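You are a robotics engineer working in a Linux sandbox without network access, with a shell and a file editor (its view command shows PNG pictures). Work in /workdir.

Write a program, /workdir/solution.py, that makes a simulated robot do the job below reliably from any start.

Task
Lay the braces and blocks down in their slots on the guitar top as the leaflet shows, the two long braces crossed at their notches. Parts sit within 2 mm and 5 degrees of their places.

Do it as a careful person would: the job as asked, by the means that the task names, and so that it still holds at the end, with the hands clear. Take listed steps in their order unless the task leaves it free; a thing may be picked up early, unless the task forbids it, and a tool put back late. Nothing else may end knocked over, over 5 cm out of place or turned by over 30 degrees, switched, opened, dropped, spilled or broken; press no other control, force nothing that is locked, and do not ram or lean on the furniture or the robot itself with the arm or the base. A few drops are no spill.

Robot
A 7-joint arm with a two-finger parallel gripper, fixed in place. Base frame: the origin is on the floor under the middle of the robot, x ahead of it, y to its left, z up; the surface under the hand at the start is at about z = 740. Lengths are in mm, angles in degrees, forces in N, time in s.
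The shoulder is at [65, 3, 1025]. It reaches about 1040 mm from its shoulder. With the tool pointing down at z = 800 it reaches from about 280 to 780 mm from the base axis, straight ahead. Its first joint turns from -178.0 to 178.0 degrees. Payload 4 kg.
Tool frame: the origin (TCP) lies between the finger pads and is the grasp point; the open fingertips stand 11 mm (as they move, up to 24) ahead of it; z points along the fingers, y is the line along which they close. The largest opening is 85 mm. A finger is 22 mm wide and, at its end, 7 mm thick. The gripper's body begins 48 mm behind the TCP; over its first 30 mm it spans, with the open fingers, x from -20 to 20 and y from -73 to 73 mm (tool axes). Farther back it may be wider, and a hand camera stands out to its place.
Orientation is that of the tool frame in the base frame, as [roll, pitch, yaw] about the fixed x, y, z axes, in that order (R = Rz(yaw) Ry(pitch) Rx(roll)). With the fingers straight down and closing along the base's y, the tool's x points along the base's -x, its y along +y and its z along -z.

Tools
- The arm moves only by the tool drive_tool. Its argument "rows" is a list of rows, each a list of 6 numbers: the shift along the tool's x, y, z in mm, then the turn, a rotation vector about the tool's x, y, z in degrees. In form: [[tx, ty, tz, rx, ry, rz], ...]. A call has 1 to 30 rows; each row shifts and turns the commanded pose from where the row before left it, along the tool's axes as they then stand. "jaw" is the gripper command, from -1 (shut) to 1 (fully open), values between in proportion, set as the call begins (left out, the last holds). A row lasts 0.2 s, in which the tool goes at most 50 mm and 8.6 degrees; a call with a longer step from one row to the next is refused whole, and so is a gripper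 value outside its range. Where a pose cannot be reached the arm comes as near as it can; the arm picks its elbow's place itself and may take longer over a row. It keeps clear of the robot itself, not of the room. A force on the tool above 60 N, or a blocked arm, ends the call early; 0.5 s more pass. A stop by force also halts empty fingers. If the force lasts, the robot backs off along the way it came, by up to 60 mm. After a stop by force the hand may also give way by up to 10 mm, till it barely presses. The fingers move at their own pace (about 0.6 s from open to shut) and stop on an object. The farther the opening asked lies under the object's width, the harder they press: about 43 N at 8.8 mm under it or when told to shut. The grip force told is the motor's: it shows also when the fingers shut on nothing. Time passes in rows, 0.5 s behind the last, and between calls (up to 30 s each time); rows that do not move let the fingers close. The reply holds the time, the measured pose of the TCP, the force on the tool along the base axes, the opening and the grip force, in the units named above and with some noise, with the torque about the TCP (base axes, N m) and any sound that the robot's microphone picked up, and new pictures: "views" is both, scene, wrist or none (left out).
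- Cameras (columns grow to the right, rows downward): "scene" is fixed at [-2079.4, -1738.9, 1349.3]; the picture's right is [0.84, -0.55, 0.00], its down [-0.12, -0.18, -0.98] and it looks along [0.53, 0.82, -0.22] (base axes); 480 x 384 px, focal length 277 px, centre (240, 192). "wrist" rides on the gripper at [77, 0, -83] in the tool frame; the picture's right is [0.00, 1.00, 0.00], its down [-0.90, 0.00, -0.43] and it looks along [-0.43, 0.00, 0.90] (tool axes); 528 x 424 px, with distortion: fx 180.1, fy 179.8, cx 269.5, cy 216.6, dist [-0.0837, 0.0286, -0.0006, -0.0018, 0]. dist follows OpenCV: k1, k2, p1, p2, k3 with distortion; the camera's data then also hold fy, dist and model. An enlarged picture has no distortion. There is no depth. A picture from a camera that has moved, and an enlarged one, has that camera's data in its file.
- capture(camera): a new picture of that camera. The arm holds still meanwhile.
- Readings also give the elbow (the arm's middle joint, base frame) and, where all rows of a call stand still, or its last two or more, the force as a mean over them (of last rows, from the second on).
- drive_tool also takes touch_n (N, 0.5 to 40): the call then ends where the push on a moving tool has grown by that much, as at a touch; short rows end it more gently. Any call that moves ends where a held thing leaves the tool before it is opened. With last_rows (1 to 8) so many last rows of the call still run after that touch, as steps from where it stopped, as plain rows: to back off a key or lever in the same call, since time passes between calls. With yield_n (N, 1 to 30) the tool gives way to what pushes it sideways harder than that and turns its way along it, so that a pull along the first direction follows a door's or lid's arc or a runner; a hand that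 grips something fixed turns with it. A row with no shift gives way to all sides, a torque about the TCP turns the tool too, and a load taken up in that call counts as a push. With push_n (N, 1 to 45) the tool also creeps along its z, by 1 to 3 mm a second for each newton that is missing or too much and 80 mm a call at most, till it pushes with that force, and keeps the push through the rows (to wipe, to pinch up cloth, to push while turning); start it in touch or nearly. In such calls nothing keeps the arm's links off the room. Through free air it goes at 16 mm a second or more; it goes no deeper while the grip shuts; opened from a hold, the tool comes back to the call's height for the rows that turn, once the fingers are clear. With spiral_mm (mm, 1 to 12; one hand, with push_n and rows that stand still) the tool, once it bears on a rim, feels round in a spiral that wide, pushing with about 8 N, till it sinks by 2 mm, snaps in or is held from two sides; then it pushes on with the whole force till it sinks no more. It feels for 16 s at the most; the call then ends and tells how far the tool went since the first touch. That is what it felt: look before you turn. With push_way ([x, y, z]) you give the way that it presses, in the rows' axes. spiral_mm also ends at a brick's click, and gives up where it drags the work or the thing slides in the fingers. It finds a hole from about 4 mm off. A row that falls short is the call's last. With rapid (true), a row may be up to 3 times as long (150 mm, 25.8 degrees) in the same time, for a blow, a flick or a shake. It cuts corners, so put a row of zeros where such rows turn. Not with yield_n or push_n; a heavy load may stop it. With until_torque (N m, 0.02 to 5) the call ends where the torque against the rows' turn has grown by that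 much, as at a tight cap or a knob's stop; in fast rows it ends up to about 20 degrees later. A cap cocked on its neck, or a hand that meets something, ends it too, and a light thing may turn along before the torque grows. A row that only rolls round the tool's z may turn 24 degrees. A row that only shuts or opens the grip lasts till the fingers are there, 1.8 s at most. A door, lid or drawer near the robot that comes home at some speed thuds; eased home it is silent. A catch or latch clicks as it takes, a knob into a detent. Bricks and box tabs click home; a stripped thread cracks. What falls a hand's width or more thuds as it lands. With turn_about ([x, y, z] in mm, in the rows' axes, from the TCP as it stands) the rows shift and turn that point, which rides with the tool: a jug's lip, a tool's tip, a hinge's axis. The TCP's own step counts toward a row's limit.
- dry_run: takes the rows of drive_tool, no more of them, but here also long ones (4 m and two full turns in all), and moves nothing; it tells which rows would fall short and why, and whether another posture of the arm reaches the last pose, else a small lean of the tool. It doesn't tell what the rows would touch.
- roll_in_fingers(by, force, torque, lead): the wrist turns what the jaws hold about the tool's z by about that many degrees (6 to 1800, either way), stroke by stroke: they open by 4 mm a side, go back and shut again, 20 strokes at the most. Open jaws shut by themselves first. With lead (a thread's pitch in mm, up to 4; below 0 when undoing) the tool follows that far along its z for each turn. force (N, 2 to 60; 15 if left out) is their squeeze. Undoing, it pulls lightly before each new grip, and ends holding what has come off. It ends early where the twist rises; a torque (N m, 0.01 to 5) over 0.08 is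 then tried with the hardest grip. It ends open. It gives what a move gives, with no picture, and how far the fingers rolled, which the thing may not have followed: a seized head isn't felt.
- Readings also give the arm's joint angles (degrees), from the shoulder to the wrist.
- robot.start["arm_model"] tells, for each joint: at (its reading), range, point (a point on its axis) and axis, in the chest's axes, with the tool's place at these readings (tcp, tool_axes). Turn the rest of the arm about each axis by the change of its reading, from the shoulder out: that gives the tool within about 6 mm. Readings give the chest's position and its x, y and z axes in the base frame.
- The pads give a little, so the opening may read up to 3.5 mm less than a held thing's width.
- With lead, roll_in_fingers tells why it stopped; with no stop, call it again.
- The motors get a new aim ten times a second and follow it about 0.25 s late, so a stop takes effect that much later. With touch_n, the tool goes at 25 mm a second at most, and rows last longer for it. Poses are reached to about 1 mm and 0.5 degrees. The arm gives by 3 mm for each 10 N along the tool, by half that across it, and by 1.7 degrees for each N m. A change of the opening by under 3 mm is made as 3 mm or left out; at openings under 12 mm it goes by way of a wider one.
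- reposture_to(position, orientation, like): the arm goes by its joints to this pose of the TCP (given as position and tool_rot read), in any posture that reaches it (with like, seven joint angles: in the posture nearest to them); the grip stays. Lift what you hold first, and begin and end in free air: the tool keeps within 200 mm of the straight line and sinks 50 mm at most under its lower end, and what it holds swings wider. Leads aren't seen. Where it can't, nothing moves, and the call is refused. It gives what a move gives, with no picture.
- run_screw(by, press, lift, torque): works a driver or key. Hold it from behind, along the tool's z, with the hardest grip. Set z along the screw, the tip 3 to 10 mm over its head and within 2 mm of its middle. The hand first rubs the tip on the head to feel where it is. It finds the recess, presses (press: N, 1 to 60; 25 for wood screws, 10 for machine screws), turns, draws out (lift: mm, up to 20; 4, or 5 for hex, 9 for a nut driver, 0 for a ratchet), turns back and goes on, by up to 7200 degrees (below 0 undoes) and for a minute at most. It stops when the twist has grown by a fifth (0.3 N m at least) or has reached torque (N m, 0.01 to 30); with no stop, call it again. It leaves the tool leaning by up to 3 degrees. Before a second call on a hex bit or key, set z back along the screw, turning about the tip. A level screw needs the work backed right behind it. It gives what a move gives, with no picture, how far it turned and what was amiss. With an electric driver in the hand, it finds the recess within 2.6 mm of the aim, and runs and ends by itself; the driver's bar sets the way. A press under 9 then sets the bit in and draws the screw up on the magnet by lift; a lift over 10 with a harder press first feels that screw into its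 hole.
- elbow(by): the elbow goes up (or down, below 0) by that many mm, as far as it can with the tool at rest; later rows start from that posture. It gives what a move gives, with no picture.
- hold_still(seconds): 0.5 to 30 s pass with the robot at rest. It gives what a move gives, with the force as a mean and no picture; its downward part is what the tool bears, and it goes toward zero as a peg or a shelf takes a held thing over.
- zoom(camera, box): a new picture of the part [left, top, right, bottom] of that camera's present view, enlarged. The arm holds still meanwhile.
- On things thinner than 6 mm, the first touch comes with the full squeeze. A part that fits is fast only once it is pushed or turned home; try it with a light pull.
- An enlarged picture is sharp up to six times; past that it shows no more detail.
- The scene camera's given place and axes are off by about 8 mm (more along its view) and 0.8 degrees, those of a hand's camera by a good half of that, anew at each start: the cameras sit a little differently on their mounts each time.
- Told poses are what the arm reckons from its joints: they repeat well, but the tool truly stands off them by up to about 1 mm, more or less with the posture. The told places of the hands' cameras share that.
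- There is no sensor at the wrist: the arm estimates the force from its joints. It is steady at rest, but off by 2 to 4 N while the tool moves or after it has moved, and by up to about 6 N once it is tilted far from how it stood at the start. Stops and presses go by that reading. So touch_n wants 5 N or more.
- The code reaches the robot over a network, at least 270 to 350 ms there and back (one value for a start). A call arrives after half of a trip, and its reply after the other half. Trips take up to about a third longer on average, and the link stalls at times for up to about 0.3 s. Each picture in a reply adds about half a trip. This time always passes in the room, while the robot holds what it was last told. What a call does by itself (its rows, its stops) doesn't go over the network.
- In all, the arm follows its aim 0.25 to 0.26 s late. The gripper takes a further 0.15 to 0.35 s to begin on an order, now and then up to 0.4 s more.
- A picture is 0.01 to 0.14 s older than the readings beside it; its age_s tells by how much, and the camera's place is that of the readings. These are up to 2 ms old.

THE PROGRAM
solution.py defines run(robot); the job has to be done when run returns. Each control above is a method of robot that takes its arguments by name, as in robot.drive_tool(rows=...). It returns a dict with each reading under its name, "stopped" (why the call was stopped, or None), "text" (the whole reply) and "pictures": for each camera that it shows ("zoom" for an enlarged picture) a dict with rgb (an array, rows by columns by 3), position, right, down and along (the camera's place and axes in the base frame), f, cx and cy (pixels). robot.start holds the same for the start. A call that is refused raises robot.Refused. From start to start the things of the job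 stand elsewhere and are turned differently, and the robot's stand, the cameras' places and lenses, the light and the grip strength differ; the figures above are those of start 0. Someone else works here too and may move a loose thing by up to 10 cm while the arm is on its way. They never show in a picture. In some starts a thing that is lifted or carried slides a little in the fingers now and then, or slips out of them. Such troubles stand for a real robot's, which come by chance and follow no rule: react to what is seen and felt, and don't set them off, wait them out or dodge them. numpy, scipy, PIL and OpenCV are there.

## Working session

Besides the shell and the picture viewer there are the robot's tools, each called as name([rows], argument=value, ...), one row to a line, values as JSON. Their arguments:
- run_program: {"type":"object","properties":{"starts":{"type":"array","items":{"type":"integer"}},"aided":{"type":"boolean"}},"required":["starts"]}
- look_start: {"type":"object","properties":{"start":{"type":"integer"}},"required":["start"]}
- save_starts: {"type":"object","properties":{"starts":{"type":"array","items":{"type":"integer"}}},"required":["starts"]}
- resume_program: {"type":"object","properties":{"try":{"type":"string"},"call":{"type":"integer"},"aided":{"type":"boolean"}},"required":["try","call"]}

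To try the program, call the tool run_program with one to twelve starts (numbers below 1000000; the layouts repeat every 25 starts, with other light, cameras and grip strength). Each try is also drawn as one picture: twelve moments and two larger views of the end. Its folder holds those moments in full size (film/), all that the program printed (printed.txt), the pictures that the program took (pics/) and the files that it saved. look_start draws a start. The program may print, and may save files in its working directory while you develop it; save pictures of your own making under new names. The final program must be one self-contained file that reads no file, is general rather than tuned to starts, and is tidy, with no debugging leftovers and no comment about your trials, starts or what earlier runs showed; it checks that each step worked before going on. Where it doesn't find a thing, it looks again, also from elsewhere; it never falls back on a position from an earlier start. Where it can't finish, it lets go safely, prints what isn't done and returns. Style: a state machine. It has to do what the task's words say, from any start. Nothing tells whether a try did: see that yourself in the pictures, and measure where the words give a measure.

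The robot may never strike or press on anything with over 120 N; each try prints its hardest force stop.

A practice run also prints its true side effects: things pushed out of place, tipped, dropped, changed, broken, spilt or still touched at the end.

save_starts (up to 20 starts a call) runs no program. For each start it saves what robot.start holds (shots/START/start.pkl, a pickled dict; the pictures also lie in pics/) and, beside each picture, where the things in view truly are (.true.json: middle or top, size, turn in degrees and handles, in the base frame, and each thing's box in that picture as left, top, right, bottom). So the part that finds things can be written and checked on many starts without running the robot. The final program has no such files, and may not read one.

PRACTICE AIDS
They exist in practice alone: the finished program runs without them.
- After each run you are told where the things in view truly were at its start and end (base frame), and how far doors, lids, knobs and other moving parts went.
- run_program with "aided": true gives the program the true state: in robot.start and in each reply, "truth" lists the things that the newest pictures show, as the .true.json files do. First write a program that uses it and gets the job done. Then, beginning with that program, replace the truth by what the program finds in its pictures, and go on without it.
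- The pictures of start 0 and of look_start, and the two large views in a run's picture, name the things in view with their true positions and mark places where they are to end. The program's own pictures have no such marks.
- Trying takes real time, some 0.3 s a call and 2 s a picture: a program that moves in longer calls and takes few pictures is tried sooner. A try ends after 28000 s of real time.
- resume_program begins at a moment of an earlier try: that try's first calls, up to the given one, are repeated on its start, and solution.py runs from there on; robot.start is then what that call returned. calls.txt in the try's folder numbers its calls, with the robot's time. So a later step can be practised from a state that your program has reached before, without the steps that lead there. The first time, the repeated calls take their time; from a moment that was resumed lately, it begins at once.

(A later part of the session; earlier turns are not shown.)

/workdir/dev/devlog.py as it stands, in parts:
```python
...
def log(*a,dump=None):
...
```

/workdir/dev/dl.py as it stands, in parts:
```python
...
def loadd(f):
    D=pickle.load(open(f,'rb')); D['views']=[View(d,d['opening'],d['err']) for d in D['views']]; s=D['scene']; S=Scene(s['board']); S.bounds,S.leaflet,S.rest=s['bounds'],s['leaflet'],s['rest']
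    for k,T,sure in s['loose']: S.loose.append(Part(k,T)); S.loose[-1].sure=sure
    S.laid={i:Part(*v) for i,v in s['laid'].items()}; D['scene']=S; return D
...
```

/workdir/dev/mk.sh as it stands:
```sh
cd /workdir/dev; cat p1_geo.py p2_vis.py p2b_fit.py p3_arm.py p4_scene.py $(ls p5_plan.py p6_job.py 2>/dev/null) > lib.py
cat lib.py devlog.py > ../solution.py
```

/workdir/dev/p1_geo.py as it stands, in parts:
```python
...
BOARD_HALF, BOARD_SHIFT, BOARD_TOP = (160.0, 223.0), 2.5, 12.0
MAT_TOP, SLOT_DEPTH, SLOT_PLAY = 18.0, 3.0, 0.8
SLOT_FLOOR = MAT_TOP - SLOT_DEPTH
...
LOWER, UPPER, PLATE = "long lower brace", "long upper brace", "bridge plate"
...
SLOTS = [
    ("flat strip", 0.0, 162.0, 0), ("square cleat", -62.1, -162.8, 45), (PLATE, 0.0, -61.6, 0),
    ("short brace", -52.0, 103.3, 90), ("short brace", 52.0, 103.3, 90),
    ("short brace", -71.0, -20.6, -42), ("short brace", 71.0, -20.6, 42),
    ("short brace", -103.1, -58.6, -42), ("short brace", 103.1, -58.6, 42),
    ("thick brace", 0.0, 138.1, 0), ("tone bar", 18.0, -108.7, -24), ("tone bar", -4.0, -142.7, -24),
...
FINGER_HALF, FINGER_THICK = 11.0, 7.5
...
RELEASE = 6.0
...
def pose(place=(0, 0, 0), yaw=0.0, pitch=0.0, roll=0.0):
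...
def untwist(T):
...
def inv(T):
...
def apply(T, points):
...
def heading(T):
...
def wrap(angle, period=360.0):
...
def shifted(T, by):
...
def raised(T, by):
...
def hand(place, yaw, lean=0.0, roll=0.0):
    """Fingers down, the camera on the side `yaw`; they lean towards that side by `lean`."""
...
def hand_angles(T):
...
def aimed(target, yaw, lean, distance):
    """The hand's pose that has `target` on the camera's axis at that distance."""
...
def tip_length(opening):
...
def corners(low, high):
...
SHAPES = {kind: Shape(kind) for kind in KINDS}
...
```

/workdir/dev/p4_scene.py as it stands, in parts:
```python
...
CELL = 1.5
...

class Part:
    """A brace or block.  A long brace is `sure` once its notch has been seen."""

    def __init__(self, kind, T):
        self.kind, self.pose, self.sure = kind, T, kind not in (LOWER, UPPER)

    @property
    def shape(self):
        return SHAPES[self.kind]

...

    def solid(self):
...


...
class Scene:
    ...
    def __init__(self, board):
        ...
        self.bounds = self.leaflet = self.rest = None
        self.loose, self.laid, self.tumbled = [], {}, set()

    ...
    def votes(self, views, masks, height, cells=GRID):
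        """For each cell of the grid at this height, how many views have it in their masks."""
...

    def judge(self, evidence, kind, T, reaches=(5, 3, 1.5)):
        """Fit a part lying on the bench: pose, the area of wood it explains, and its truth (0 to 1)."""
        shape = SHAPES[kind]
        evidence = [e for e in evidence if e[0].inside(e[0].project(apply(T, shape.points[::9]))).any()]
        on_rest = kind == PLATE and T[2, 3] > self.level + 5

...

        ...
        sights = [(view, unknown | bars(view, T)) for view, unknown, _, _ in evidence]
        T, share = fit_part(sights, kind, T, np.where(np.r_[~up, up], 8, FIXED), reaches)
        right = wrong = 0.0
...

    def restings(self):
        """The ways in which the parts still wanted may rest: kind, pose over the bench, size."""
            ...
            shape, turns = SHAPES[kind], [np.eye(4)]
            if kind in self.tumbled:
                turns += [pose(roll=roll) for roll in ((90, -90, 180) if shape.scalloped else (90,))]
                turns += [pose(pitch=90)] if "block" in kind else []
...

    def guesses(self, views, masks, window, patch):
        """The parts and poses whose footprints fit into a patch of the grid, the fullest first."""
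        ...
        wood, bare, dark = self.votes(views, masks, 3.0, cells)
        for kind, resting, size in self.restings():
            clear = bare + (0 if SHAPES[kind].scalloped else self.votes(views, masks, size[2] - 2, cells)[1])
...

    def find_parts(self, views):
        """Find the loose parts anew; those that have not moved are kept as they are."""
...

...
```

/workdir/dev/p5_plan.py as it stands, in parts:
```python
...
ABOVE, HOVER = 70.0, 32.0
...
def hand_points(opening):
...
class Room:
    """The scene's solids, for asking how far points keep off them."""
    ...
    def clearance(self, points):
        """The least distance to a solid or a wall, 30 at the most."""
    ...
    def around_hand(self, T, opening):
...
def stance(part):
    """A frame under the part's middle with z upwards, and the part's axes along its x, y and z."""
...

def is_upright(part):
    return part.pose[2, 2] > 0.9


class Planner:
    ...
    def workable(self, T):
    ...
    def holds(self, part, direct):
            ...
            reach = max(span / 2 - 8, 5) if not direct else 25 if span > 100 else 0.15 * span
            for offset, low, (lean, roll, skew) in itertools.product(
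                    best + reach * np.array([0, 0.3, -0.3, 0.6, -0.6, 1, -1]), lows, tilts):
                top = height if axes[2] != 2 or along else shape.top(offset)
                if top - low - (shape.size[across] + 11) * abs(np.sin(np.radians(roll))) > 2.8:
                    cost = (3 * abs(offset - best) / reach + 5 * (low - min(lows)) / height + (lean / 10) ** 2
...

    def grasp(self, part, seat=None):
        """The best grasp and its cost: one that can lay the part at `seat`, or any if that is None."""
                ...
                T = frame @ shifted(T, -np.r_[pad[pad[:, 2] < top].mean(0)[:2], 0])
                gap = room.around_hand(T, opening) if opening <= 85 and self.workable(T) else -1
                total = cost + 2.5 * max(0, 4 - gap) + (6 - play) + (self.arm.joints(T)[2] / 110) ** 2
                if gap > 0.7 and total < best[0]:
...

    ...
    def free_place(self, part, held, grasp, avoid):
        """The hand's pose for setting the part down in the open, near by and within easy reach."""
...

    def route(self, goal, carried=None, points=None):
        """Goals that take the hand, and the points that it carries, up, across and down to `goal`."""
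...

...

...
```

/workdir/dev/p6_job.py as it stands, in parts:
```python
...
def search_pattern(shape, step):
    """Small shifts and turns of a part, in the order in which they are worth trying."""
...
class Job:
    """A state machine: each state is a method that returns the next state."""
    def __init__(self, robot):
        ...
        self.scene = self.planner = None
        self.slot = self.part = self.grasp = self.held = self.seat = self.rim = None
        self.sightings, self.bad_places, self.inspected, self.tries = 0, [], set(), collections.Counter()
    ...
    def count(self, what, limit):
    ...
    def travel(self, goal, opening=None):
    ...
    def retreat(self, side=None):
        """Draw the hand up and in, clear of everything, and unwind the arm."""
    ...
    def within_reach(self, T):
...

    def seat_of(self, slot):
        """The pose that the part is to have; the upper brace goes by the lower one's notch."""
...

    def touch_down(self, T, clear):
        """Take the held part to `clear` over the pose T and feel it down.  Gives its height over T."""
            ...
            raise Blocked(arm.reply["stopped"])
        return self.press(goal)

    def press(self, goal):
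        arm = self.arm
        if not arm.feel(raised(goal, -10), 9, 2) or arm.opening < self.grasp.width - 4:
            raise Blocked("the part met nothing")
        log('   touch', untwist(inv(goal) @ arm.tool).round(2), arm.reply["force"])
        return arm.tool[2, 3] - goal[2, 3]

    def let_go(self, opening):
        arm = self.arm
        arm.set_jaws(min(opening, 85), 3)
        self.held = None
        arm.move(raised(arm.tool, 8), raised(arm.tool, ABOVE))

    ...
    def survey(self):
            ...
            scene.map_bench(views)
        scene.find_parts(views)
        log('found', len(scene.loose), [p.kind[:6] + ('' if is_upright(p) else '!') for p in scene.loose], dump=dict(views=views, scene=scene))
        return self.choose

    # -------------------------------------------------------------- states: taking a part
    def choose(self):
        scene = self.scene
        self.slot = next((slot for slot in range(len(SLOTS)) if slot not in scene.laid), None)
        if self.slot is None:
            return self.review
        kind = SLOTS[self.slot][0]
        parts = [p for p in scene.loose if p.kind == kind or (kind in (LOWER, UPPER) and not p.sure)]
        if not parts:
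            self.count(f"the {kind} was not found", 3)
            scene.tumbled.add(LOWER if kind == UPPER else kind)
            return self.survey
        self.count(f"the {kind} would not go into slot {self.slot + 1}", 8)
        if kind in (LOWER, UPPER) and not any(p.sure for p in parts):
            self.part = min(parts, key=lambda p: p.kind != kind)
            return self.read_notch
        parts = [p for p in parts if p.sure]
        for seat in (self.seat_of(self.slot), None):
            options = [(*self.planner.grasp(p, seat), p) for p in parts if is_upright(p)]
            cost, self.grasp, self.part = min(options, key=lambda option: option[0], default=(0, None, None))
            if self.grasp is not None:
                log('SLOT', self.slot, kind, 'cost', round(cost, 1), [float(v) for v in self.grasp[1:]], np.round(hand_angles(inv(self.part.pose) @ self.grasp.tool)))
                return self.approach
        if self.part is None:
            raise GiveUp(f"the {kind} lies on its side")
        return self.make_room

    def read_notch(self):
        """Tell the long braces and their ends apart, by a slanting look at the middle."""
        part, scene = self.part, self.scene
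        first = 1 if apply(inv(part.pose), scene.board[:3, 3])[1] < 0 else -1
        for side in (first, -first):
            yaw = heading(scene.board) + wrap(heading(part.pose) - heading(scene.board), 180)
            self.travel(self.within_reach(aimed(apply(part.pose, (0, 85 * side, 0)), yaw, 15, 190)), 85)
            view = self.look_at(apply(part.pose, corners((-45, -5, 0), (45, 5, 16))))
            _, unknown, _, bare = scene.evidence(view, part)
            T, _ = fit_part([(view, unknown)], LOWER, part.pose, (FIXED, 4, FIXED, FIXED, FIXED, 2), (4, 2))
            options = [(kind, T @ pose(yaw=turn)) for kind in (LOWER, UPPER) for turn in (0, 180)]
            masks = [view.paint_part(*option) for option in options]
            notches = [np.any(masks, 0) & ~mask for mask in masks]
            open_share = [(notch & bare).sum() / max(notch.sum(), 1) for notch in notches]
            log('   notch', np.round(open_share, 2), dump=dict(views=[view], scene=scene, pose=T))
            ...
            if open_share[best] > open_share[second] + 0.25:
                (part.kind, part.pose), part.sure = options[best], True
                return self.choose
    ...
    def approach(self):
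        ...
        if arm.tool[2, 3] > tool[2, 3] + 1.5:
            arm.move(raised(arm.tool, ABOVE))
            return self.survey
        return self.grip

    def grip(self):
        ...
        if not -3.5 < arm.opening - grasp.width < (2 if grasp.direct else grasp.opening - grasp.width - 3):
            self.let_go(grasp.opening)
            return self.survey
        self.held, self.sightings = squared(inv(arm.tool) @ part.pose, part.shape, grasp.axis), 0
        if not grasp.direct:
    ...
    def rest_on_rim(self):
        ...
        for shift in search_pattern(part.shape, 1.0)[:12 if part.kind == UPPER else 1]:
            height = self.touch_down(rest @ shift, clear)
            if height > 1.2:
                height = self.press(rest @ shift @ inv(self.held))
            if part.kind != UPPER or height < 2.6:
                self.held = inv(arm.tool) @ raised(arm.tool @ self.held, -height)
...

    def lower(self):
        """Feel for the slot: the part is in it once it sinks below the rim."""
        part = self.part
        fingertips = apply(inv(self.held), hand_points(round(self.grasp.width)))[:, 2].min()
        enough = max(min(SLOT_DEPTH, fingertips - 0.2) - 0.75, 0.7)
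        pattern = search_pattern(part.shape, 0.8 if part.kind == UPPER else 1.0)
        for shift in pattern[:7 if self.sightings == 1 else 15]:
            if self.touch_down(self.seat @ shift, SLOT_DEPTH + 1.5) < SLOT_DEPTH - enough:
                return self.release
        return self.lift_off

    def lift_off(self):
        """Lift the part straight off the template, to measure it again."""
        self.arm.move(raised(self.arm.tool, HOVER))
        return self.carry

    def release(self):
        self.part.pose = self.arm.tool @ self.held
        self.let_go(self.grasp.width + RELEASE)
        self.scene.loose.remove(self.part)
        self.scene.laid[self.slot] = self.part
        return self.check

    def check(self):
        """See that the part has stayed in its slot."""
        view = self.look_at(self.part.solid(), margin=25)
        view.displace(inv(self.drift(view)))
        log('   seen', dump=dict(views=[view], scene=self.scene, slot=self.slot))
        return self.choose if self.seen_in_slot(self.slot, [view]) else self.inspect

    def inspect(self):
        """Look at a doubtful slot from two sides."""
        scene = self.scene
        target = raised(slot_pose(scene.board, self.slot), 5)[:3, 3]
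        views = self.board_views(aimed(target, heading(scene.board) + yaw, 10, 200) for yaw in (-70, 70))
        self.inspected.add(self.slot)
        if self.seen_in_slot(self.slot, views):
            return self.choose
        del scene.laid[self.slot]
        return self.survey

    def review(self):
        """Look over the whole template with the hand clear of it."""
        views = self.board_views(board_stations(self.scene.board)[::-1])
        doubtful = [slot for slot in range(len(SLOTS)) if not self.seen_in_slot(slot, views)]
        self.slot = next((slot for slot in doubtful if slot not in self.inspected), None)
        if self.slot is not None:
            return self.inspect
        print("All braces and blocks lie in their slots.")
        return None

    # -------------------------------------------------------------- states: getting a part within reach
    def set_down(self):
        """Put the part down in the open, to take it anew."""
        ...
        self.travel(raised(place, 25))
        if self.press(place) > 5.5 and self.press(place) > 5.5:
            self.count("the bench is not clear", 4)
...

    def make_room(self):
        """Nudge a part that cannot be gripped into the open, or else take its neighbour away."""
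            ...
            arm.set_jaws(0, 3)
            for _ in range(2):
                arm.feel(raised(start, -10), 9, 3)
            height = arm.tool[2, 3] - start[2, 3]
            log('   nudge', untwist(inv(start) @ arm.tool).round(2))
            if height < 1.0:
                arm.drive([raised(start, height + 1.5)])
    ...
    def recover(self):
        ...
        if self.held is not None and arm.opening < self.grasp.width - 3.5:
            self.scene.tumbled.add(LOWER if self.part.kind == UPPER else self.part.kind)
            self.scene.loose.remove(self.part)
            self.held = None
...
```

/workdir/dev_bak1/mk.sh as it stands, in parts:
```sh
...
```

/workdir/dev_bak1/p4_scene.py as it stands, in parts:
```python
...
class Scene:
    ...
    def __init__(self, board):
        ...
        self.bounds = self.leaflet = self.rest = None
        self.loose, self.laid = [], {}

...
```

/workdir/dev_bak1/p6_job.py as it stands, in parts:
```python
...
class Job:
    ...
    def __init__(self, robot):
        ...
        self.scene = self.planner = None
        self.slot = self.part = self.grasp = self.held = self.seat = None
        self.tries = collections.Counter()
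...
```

```bash
cd /workdir/dev; python3 - <<'E'
s=open('p1_geo.py').read()
s=s.replace("MAT_TOP, SLOT_DEPTH, SLOT_PLAY = 18.0, 3.0, 0.8","MAT_TOP, SLOT_DEPTH, SLOT_PLAY = 18.7, 3.7, 0.8")
open('p1_geo.py','w').write(s)

s=open('p4_scene.py').read()
a=s.index('class Part:'); b=s.index('    @property\n    def shape')
s=s[:a]+'''class Part:
    """A brace or block.  `doubt` names what is still to be looked at: its stance or its notch."""

    def __init__(self, kind, T, doubt=None):
        self.kind, self.pose, self.doubt = kind, T, doubt

'''+s[b:]
s=s.replace("self.loose, self.laid, self.tumbled = [], {}, set()","self.loose, self.laid = [], {}")
s=s.replace('''    def judge(self, evidence, kind, T, reaches=(5, 3, 1.5)):
        """Fit a part lying on the bench: pose, the area of wood it explains, and its truth (0 to 1)."""''','''    def judge(self, evidence, kind, T, reaches=(5, 3, 1.5), askew=False):
        """Fit a loose part: its pose, the area of wood that it explains, and its truth (0 to 1)."""''')
s=s.replace("on_rest = kind == PLATE and T[2, 3] > self.level + 5","on_rest = kind == PLATE and self.rest is None and T[2, 3] > self.level + 5")
s=s.replace("np.where(np.r_[~up, up], 8, FIXED), reaches)","np.where(np.r_[~up, up] | askew, 8, FIXED), reaches)")
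s=s.replace("def restings(self):","def restings(self, fallen):").replace("            if kind in self.tumbled:\n","            if fallen:\n")
s=s.replace("def guesses(self, views, masks, window, patch):","def guesses(self, views, masks, window, patch, fallen):").replace("in self.restings():","in self.restings(fallen):")
a=s.index('    def find_parts(self')
s=s[:a]+'''    def drop_moved(self, views):
        """Forget the loose parts that these views do not show in their places."""
        known, self.loose = self.loose, []
        evidence = [self.evidence(view) for view in views]
        for part in known:
            T, _, truth = self.judge(evidence, part.kind, part.pose, reaches=(2, 1.5))
            if truth > 0.8 and np.linalg.norm(T[:3, 3] - part.pose[:3, 3]) < 3:
                self.loose.append(part)

    def find_parts(self, views, fallen, close=False):
        """Add the parts that explain the wood in these views.  They may have `fallen` over."""
        for _ in range(3):
            before, evidence = len(self.loose), [self.evidence(view) for view in views]
            masks = [(wood, cv2.erode(bare.astype(np.uint8), np.ones((2, 2), np.uint8)), wood & view.dark)
                     for view, _, wood, bare in evidence]
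            wood, bare, _ = self.votes(views, masks, 3.0)
            _, labels, stats, _ = cv2.connectedComponentsWithStats(((wood > 0) & (bare == 0)).astype(np.uint8))
            for label in np.flatnonzero(stats[1:, 4] * CELL ** 2 > 80) + 1:
                left, top, width, height = stats[label, :4]
                window = np.s_[max(top - 8, 0):top + height + 8, max(left - 8, 0):left + width + 8]
                found = self.best_fit(evidence, self.guesses(views, masks, window, labels[window] == label, fallen), fallen)
                if found is not None:
                    self.add(*found, "stance" if fallen and not close else None)
            if len(self.loose) == before:
                break

    def best_fit(self, evidence, guesses, fallen):
        """The kind and pose that explain most; a fallen part may lean on something."""
        fits = sorted(((kind, *self.judge(evidence, kind, T)) for kind, T in guesses), key=lambda fit: -fit[2])
        if fallen and fits and fits[0][3] < 0.95:
            for kind, T, _, _ in fits[:3]:
                T, area, truth = self.judge(evidence, kind, T, (6, 4, 3, 1.5), askew=True)
                if -2 < apply(T, SHAPES[kind].vertices)[:, 2].min() - self.level < 20:
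                    fits.append((kind, T, area / 1.15, truth))
        fits = [fit for fit in fits if fit[3] > 0.7]
        return max(fits, key=lambda fit: fit[2])[:2] if fits else None

    def add(self, kind, T, doubt):
        self.loose.append(Part(kind, T, doubt or ("notch" if kind == LOWER and T[2, 2] > 0.995 else None)))
        if kind == PLATE and T[2, 3] > self.level + 5:
            if self.rest is None or np.linalg.norm(self.rest[:2, 3] - T[:2, 3]) > 25:
                self.rest = pose((*T[:2, 3], self.level), heading(T))
'''
open('p4_scene.py','w').write(s)

s=open('p5_plan.py').read()
s=s.replace("abs(np.sin(np.radians(roll))) > 2.8:","abs(np.sin(np.radians(roll))) > (2.2 if direct else 2.8):")
s=s.replace('''def is_upright(part):
    return part.pose[2, 2] > 0.9
''','''def uprightness(kind, T):
    """1 for a part on its foot, 0 on its side, -1 for a brace on its back."""
    return T[2, 2] if SHAPES[kind].scalloped else abs(T[2, 2])


def is_level(part):
    return np.abs(part.pose[2, :3]).max() > 0.995
''')
s=s.replace('''            for offset, low, (lean, roll, skew) in itertools.product(''','''            if shape.scalloped and across == 2:
                reach = max(shape.rise[0, 0] - FINGER_HALF, 1)
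            for offset, low, (lean, roll, skew) in itertools.product(''')
s=s.replace('''                gap = room.around_hand(T, opening) if opening <= 85 and self.workable(T) else -1
''','''                fits = opening <= 85 and apply(T, hand_points(round(width)))[:, 2].min() > self.scene.level + 0.5
                gap = room.around_hand(T, opening) if fits and self.workable(T) else -1
''')
s=s.replace('''    def route(self, goal''','''    def rolling(self, part):
        """A quarter roll of a fallen part under one fingertip: the hand's poses, its opening, the result."""
        room, (frame, axes), options = Room(self.scene, part), stance(part), []
        for turn, facing in itertools.product((0, 90, 180, 270), (0, 180)):
            along, across = axes[:2] if turn % 180 == 0 else axes[1::-1]
            width, height = part.shape.size[[across, axes[2]]]
            edge, opening = frame @ pose(yaw=turn) @ pose((0, -width / 2, 0)), np.hypot(width, height) + 8
            result = edge @ pose(roll=90) @ inv(edge) @ part.pose
            if (uprightness(part.kind, result) < uprightness(part.kind, part.pose) + 0.5
                    or (part.shape.scalloped and along != 0) or opening > 85):
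                continue
            contacts = [apply(pose(roll=angle), (0, 1.5 + 0.07 * height, height)) for angle in range(0, 91, 10)]
            poses = [edge @ hand(at + (0, opening / 2, tip_length(opening)), facing) for at in contacts]
            gap = min(room.clearance(apply(result, part.shape.points)),
                      *(room.around_hand(T, opening) for T in poses[::3]))
            if gap > 4 and self.workable(poses[0]) and self.workable(poses[-1]):
                options.append((abs(self.arm.joints(poses[0])[2]), (poses, opening, result)))
        return min(options, key=lambda option: option[0], default=(0, None))[1]

    def route(self, goal''')
open('p5_plan.py','w').write(s)

s=open('p6_job.py').read()
s=s.replace('''        scene.find_parts(views)
        log('found', len(scene.loose), [p.kind[:6] + ('' if is_upright(p) else '!') for p in scene.loose]''','''        scene.drop_moved(views)
        scene.find_parts(views, fallen=again > 0)
        log('found', len(scene.loose), [p.kind[:6] + f' {p.pose[2, 2]:.2f}' for p in scene.loose if p.doubt == 'stance']''')
a=s.index("    def choose(self"); b=s.index("    def read_notch(self")
s=s[:a]+'''    def choose(self):
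        """Pick the part for the next slot, and what to do with it first."""
        scene = self.scene
        self.slot = next((slot for slot in range(len(SLOTS)) if slot not in scene.laid), None)
        if self.slot is None:
            return self.review
        kind = SLOTS[self.slot][0]
        self.count(f"the {kind} would not go into slot {self.slot + 1}", 14)
        self.part = next((p for p in scene.loose if p.doubt == "stance"), None)
        if self.part is not None:
            return self.examine
        standing = [p for p in scene.loose if is_level(p) and p.pose[2, 2] > 0.5]
        parts = [p for p in standing if p.kind == kind and p.doubt is None]
        for seat in (self.seat_of(self.slot), None) if parts else ():
            options = [(*self.planner.grasp(p, seat), p) for p in parts]
            cost, self.grasp, self.part = min(options, key=lambda option: option[0])
            if self.grasp is not None:
                log('SLOT', self.slot, kind, 'cost', round(cost, 1), [round(float(v)) for v in self.grasp[1:]], np.round(hand_angles(inv(self.part.pose) @ self.grasp.tool)))
                return self.approach
        if parts:
            return self.make_room
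        for part in scene.loose:
            if part.kind == kind or (kind, part.kind) == (UPPER, LOWER):
                self.part = part
                if part.doubt == "notch" or part not in standing:
                    return self.read_notch if part in standing else self.stand_up
        self.count(f"the {kind} was not found", 3)
        return self.survey

    def examine(self):
        """Look closely, from two sides, at a part that has been disturbed."""
        scene, part = self.scene, self.part
        views = []
        for station in self.side_stations(part):
            self.travel(station, 85)
            views.append(self.look_at(part.solid(), margin=35))
        scene.loose.remove(part)
        known = len(scene.loose)
        scene.find_parts(views, fallen=True, close=True)
        log('examined', [(p.kind, p.pose[2, :3].round(2), (p.middle - part.middle).round()) for p in scene.loose[known:]], dump=dict(views=views, scene=scene))
        return self.choose if len(scene.loose) > known else self.survey

'''+s[b:]
a=s.index("        first = 1 if apply(inv(part.pose), scene.board"); b=s.index("            view = self.look_at(apply(part.pose, corners((-45")
s=s[:a]+'''        for station in self.side_stations(part):
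            self.travel(station, 85)
'''+s[b:]
s=s.replace("(part.kind, part.pose), part.sure = options[best], True","(part.kind, part.pose), part.doubt = options[best], None")
s=s.replace('''                return self.choose
        return self.survey

    def approach''','''                return self.choose
        scene.loose.remove(part)
        return self.survey

    def approach''')
s=s.replace('''    def seat_of(self, slot):''','''    def side_stations(self, part):
        """Two poses from which the camera looks slantwise at the part's long sides."""
        frame, board = stance(part)[0], self.scene.board
        first = 1 if apply(inv(frame), board[:3, 3])[1] < 0 else -1
        yaw = heading(board) + wrap(heading(frame) - heading(board), 180)
        return [self.within_reach(aimed(apply(frame, (0, 85 * side, 0)), yaw, 15, 190)) for side in (first, -first)]

    def seat_of(self, slot):''')
s=s.replace('''            self.let_go(grasp.opening)
            return self.survey''','''            self.let_go(grasp.opening)
            self.scene.loose.remove(part)
            return self.survey''')
s=s.replace('''    def let_go(self, opening):''','''    def let_go(self, opening, lift=ABOVE):''').replace("arm.move(raised(arm.tool, 8), raised(arm.tool, ABOVE))","arm.move(raised(arm.tool, 8), raised(arm.tool, lift))")
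s=s.replace('''        return self.press(goal)

    def press(self, goal):
        arm = self.arm
        if not arm.feel(raised(goal, -10), 9, 2) or arm.opening < self.grasp.width - 4:
            raise Blocked("the part met nothing")
        log('   touch', untwist(inv(goal) @ arm.tool).round(2), arm.reply["force"])
        return arm.tool[2, 3] - goal[2, 3]
''','''        return self.press(goal)

    def press(self, goal, doubt=np.inf):
        """Feel down to a touch, twice if it comes higher than `doubt`.  Gives the height over the goal."""
        arm = self.arm
        for _ in range(2):
            touched = arm.feel(raised(goal, -10), 9, 2)
            log('   touch', untwist(inv(goal) @ arm.tool).round(2), arm.reply["force"])
            if not touched or (self.held is not None and arm.opening < self.grasp.width - 3.5):
                raise Blocked("nothing was felt")
            if arm.tool[2, 3] - goal[2, 3] < doubt:
                break
        return arm.tool[2, 3] - goal[2, 3]
''')
s=s.replace("def touch_down(self, T, clear):","def touch_down(self, T, clear, doubt=np.inf):").replace("        return self.press(goal)\n","        return self.press(goal, doubt)\n")
s=s.replace('''            height = self.touch_down(rest @ shift, clear)
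            if height > 1.2:
                height = self.press(rest @ shift @ inv(self.held))
''','''            height = self.touch_down(rest @ shift, clear, 1.2)
''')
s=s.replace("if part.kind != UPPER or height < 2.6:","if part.kind != UPPER or height < 2.3:")
a=s.index("    def lower(self"); b=s.index("    def lift_off(self")
s=s[:a]+'''    def lower(self):
        """Feel for the slot: the part is in it once it sinks below the rim."""
        part, rim = self.part, SLOT_DEPTH
        fingertips = apply(inv(self.held), hand_points(round(self.grasp.width)))[:, 2].min()
        enough = max(min(SLOT_DEPTH, fingertips) - 0.8, 1.0)
        pattern = search_pattern(part.shape, 0.8 if part.kind == UPPER else 1.0)
        for shift in pattern[:7 if self.sightings == 1 else 15]:
            height = self.touch_down(self.seat @ shift, SLOT_DEPTH + 1.5)
            if rim - height > enough:
                return self.release
            rim = min(rim, height) if rim - height < 0.8 else rim
        return self.lift_off

'''+s[b:]
a=s.index("    def release(self"); b=s.index("    def check(self")
s=s[:a]+'''    def release(self):
        self.grasp = self.grasp._replace(tool=self.arm.tool, opening=self.grasp.width + RELEASE)
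        self.part.pose = self.arm.tool @ self.held
        self.let_go(self.grasp.opening, 15 + self.part.shape.height / 2)
        return self.press_home

    def press_home(self):
        """Press on the part with the shut fingers, whose height tells whether it is home."""
        arm, part = self.arm, self.part
        goal = hand(apply(self.seat, (0, 0, part.shape.height + tip_length(0))), hand_angles(arm.tool)[0])
        goal[2, 3] = self.scene.level + SLOT_FLOOR + part.shape.height + tip_length(0)
        arm.move(raised(goal, 10))
        arm.set_jaws(0, 3)
        height = self.press(goal, 0.9)
        for sweep in (3.0, 4.5):
            if height > 0.9:
                legs = [(0, 0), (1, 0), (-1, 0), (0, 0), (0, 0.6), (0, -0.6), (0, 0)]
                arm.drive(arm.path([goal @ pose((sweep * x, sweep * y, 5 - height)) for x, y in legs]
                                   + [raised(goal, height + 3)], 3))
                height = self.press(goal)
        arm.move(raised(goal, 8), raised(goal, ABOVE), jaw=jaw_for(self.grasp.opening))
        if height > 0.9:
            return self.retake
        self.scene.loose.remove(part)
        self.scene.laid[self.slot] = part
        return self.check

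    def retake(self):
        """Grip a part that sits on the rim of its slot, where it was let go."""
        arm = self.arm
        self.count(f"the {self.part.kind} would not sit down in slot {self.slot + 1}", 3)
        arm.move(raised(self.grasp.tool, 30))
        arm.descend(raised(self.grasp.tool, 1.5), (7, 0))
        self.part.pose = raised(self.part.pose, 1.5)
        return self.grip

'''+s[b:]
a=s.index("        if self.press(place) > 5.5 and"); b=s.index("    def make_room(self")
s=s[:a]+'''        if self.press(place, 5.5) > 5.5:
            self.count("the bench is not clear", 4)
            self.bad_places.append(place[:3, 3])
            return self.set_down
        part.pose = arm.tool @ self.held
        frame, _ = stance(part)
        part.pose = pose((*frame[:2, 3], self.scene.level), heading(frame)) @ inv(frame) @ part.pose
        if part.kind == LOWER and part.pose[2, 2] > 0.5:
            part.doubt = "notch"
        arm.move(raised(arm.tool, 1.2))
        self.let_go(arm.opening + 20)
        return self.choose

    def stand_up(self):
        """Roll a fallen part over under one fingertip, having first put it in the open if need be."""
        arm, part = self.arm, self.part
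        on_bench = is_level(part) and stance(part)[0][2, 3] < self.scene.level + 2
        rolling = self.planner.rolling(part) if on_bench else None
        if rolling is None:
            self.grasp = self.planner.grasp(part)[1]
            return self.make_room if self.grasp is None else self.approach
        poses, opening, result = rolling
        change = self.sight(poses[0], opening)
        if change is None:
            return self.survey
        poses = [change @ T for T in poses]
        arm.move(raised(poses[0], ABOVE - 12))
        arm.descend(poses[0], (10, 7, 4))
        height = self.press(poses[0], 1.5)
        if abs(height) < 2.5:
            loads = 3.0 * (1 - np.linspace(0, 1, len(poses)) ** 3)
            arm.drive(arm.path([raised(T, height - load) for T, load in zip(poses, loads)], 3))
            log('   rolled', untwist(inv(poses[-1]) @ arm.tool).round(2), arm.reply["force"], arm.opening, opening)
            part.pose = change @ result
        self.let_go(opening + 6)
        return self.examine

'''+s[b:]
s=s.replace('''            for _ in range(2):
                arm.feel(raised(start, -10), 9, 3)
            height = arm.tool[2, 3] - start[2, 3]
            log('   nudge', untwist(inv(start) @ arm.tool).round(2))
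''','''            height = self.press(start, 1.0)
''')
s=s.replace('''            arm.move(raised(arm.tool, ABOVE))
            self.scene.loose.remove(part)
        return self.survey''','''            arm.move(raised(arm.tool, ABOVE))
        return self.survey if change is None else self.examine''')
s=s.replace('''            self.scene.tumbled.add(LOWER if self.part.kind == UPPER else self.part.kind)
''','')
s=s.replace("self.slot = self.part = self.grasp = self.held = self.seat = self.rim = None","self.slot = self.part = self.grasp = self.held = self.seat = None")
open('p6_job.py','w').write(s)
s=open('devlog.py').read().replace("p.sure","p.doubt"); open('devlog.py','w').write(s)
s=open('dl.py').read().replace("S.loose[-1].sure=sure","S.loose[-1].doubt=sure"); open('dl.py','w').write(s)
E
cat > hook_roll.py <<'E'

# ---- dev experiment: tip parts over, then stand them up
def _exp(self):
    J=self; arm,S=J.arm,J.scene
    def go(state):
        while state is not None and state!=J.choose:
            log('state',state.__name__); state=state()
    for kind in _KINDS:
      try:
        c=[(J.planner.grasp(p),p) for p in S.loose if p.kind==kind]
        (cost,J.grasp),J.part=min(c,key=lambda o:o[0][0]); part=J.part
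        log('EXP',kind)
        J.slot=0
        assert J.approach()==J.grip and J.grip()==J.set_down
        place=J.planner.free_place(part,J.held,J.grasp,[])
        J.travel(raised(place,30))
        y,l,r=hand_angles(arm.tool); P=arm.tool@J.held
        T=hand(arm.tool[:3,3],y,l,44); T=shifted(T,P[:3,3]-(T@J.held)[:3,3])
        low=min(apply(T@J.held,part.shape.vertices)[:,2].min(),apply(T,hand_points(round(arm.opening+14)))[:,2].min())
        arm.move(T,raised(T,S.level+2-low)); part.pose=pose((*part_mid(J)[:2],S.level),heading(P))
        J.let_go(arm.opening+14); arm.move(hand(arm.tool[:3,3],y))
        n=len(S.loose)-1; go(J.examine)
        for _ in range(3):
            J.part=S.loose[-1]
            if J.part.doubt=='stance': go(J.examine); continue
            if J.part.pose[2,2]>.99: break
            go(J.stand_up)
        log('RESULT',kind,[(t['centre'],t['tilt']) for t in arm.last_truth if np.linalg.norm(S.loose[-1].middle-t['centre'])<30])
      except Exception as e:
        import traceback; log('EXC',traceback.format_exc()[-400:]); J.held=None; J.retreat()
def part_mid(J): return apply(J.arm.tool@J.held,(0,0,J.part.shape.height/2))
_KINDS=['short brace','tone bar','thick brace',LOWER,'tail block','neck block']
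_first=[True]
_choose=Job.choose
def _ch(self):
    if _first[0]: _first[0]=False; _exp(self); return None
    return _choose(self)
_ch.__name__='choose'; Job.choose=_ch
E
sh mk.sh; cat hook_roll.py >> ../solution.py; python3 -c "import lib"
```

```text
(no output)
```

run_program(starts=[0,2], aided=true)

```text
start 0: the program ran to its end; ended at 540 s after 287 calls; force stops 0; side effects: none; picture: runs/016_start0/film.png
truly, at the start (base frame, mm): long lower brace middle [588.0, -111.0, 748.0], turned -47.0 degrees; long upper brace middle [209.0, -448.0, 748.0], turned -47.0 degrees; thick brace middle [651.0, -109.0, 749.0], turned -36.0 degrees; tone bar middle [347.0, -633.0, 747.0], turned -59.0 degrees; short brace middle [679.0, -3.0, 745.0], turned -22.0 degrees; short brace middle [684.0, -62.0, 745.0], turned -41.0 degrees; short brace middle [731.0, -114.0, 745.0], turned -30.0 degrees; flat strip middle [799.0, -31.0, 744.0], turned -34.0 degrees; neck block middle [375.0, -753.0, 760.0], turned 104.0 degrees; bridge plate middle [566.0, 33.0, 752.0], turned -46.0 degrees; plate rest middle [566.0, 33.0, 745.0], turned -46.0 degrees
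truly, at the end (base frame, mm): long lower brace middle [588.0, -111.0, 748.0], turned -47.0 degrees; long upper brace middle [170.0, -518.0, 748.0], turned -75.0 degrees; thick brace middle [674.0, 79.0, 749.0], turned -19.0 degrees; tone bar middle [163.0, -678.0, 747.0], turned -42.0 degrees; tone bar middle [89.0, -393.0, 744.0], turned -69.0 degrees; short brace middle [62.0, -474.0, 745.0], turned -64.0 degrees; short brace middle [679.0, -3.0, 745.0], turned -22.0 degrees; short brace middle [156.0, -554.0, 745.0], turned -58.0 degrees; short brace middle [684.0, -62.0, 745.0], turned -41.0 degrees; short brace middle [318.0, -696.0, 745.0], turned -68.0 degrees; short brace middle [731.0, -114.0, 745.0], turned -30.0 degrees; flat strip middle [528.0, -183.0, 759.0], turned -45.0 degrees; neck block middle [375.0, -753.0, 760.0], turned 104.0 degrees; tail block middle [420.0, -584.0, 747.0], turned -121.0 degrees; bridge plate middle [564.0, 29.0, 752.0], turned -47.0 degrees; square cleat middle [255.0, -369.0, 758.0], turned -90.0 degrees
Not finished: the bridge plate was not found. Not laid: bridge plate, short brace, short brace, short brace, short brace, short brace, short brace, thick brace, tone bar, tone bar, long lower brace, long upper brace, tail block, neck block

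start 2: the program ran to its end; ended at 444 s after 227 calls; force stops 0; side effects: none; picture: runs/016_start2/film.png
truly, at the start (base frame, mm): long lower brace middle [446.0, 199.0, 748.0], turned 3.0 degrees; long upper brace middle [461.0, -326.0, 748.0], turned -2.0 degrees; thick brace middle [514.0, 239.0, 749.0], turned -1.0 degrees; tone bar middle [358.0, -372.0, 747.0], turned -11.0 degrees; tone bar middle [569.0, -372.0, 747.0], turned 5.0 degrees; short brace middle [428.0, -434.0, 745.0], turned 10.0 degrees; short brace middle [481.0, 325.0, 745.0], turned 30.0 degrees; short brace middle [468.0, -374.0, 745.0], turned 37.0 degrees; short brace middle [391.0, 273.0, 745.0], turned -2.0 degrees; short brace middle [643.0, -409.0, 745.0], turned -22.0 degrees; short brace middle [655.0, 270.0, 745.0], turned -8.0 degrees; flat strip middle [773.0, 156.0, 744.0], turned 58.0 degrees; neck block middle [713.0, -503.0, 760.0], turned 72.0 degrees; tail block middle [480.0, -541.0, 760.0], turned -69.0 degrees; bridge plate middle [303.0, 282.0, 752.0], turned -5.0 degrees; square cleat middle [325.0, -438.0, 743.0], turned 131.0 degrees
truly, at the end (base frame, mm): long lower brace middle [434.0, 206.0, 748.0], turned 0.0 degrees; long upper brace middle [462.0, -325.0, 748.0], turned -2.0 degrees; tone bar middle [341.0, -347.0, 744.0], turned 1.0 degrees; tone bar middle [569.0, -372.0, 747.0], turned 5.0 degrees; short brace middle [428.0, -434.0, 745.0], turned 10.0 degrees; short brace middle [468.0, -374.0, 745.0], turned 37.0 degrees; short brace middle [643.0, -409.0, 745.0], turned -22.0 degrees; neck block middle [530.0, -476.0, 760.0], turned 84.0 degrees; tail block middle [447.0, -527.0, 747.0], turned -58.0 degrees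; square cleat middle [325.0, -438.0, 743.0], turned 131.0 degrees; bracing leaflet middle [777.0, -144.0, 873.0], turned -86.0 degrees
```

```bash
cd /workdir; sh dev/mk.sh; wc -l dev/*.py solution.py; grep -nE "EXP|examined|rolled|RESULT|EXC|touch|Block" runs/016_start0/log.txt | head -80
```

```text
    40 dev/base.py
    28 dev/devlog.py
    25 dev/dl.py
    38 dev/hook_roll.py
  1725 dev/lib.py
   229 dev/p1_geo.py
   243 dev/p2_vis.py
    46 dev/p2b_fit.py
   136 dev/p3_arm.py
   236 dev/p4_scene.py
   268 dev/p5_plan.py
   567 dev/p6_job.py
    12 dev/t1.py
    10 dev/t10.py
    24 dev/t11.py
    10 dev/t12.py
    10 dev/t13.py
     6 dev/t14.py
    26 dev/t15.py
    14 dev/t16.py
     9 dev/t17.py
    53 dev/t2.py
    20 dev/t20.py
    12 dev/t21.py
    11 dev/t23.py
    18 dev/t24.py
     8 dev/t25.py
    21 dev/t26.py
     6 dev/t27.py
     7 dev/t28.py
    17 dev/t29.py
    54 dev/t3.py
     9 dev/t30.py
    18 dev/t4.py
    10 dev/t5.py
     5 dev/t6.py
    39 dev/t7.py
     9 dev/t8.py
    16 dev/t9.py
    22 dev/tab.py
    24 dev/v0.py
    16 dev/x_fine.py
    31 dev/x_survey.py
  1753 solution.py
  5881 total
7:  62.6 EXP short brace 
12:  91.3 EXC Traceback (most recent call last):
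18:  97.0 EXP tone bar 
24: 115.1 EXC Traceback (most recent call last):
29:    raise Blocked(self.reply["stopped"] or "the arm fell short of a pose")
30:<run_path>.Blocked: the arm fell short of a pose
32: 127.7 EXP thick brace 
41: 157.8 examined [('thick brace', array([-0., -0.,  1.]), array([ 2.,  7., -0.]))]  #5
42: 157.8 RESULT thick brace [([674.0, 79.0, 749.0], 0)] 
43: 157.8 EXP long lower brace 
52: 190.2 examined [('tone bar', array([-0.,  1., -0.]), array([-71., 128.,  -4.])), ('square cleat', array([-0.,  1., -0.]), array([-84.,  86.,   0.])), ('short brace', array([ 0., -0.,  1.]), array([-17., 105.,  -2.])), ('long lower brace', array([ 0., -0.,  1.]), array([10.,  2., -0.])), ('short brace', array([-0.,  0.,  1.]), array([ -4., -34.,  -3.]))]  #7
53: 190.2 RESULT long lower brace [([156.0, -554.0, 745.0], 0)] 
54: 190.2 EXP tail block 
60: 213.5 EXC Traceback (most recent call last):
65:    raise Blocked(self.reply["stopped"] or "the arm fell short of a pose")
66:<run_path>.Blocked: the arm fell short of a pose
105: 279.9 examined []  #10
113: 321.6 examined [('tail block', array([ 0.,  1., -0.]), array([ 1., -0., -0.]))]  #12
118: 329.1 examined [('square cleat', array([0., 0., 1.]), array([ 0., -0., -0.]))]  #13
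133: 353.6    touch [-0.55 -0.71  0.17  0.01  0.1  -0.09] [-0.9, -1.8, 1.0] 
135: 357.1    touch [ 0.12  0.26 -0.09 -0.   -0.1   0.01] [0.4, -1.5, 1.3] 
138: 366.1    touch [-0.29 -0.49  0.08  0.2  -0.1   0.  ] [-0.1, -1.6, 1.1] 
157: 391.9    touch [ 0.38 -0.26  0.23 -0.16 -0.2   0.19] [-1.2, -1.9, 1.7] 
159: 395.2    touch [ 0.03  0.04 -0.42  0.22  0.    0.09] [-0.3, -2.5, 1.4] 
162: 404.4    touch [ 0.74  0.4   0.31 -0.1  -0.    0.2 ] [-0.4, -1.0, 2.3] 
```

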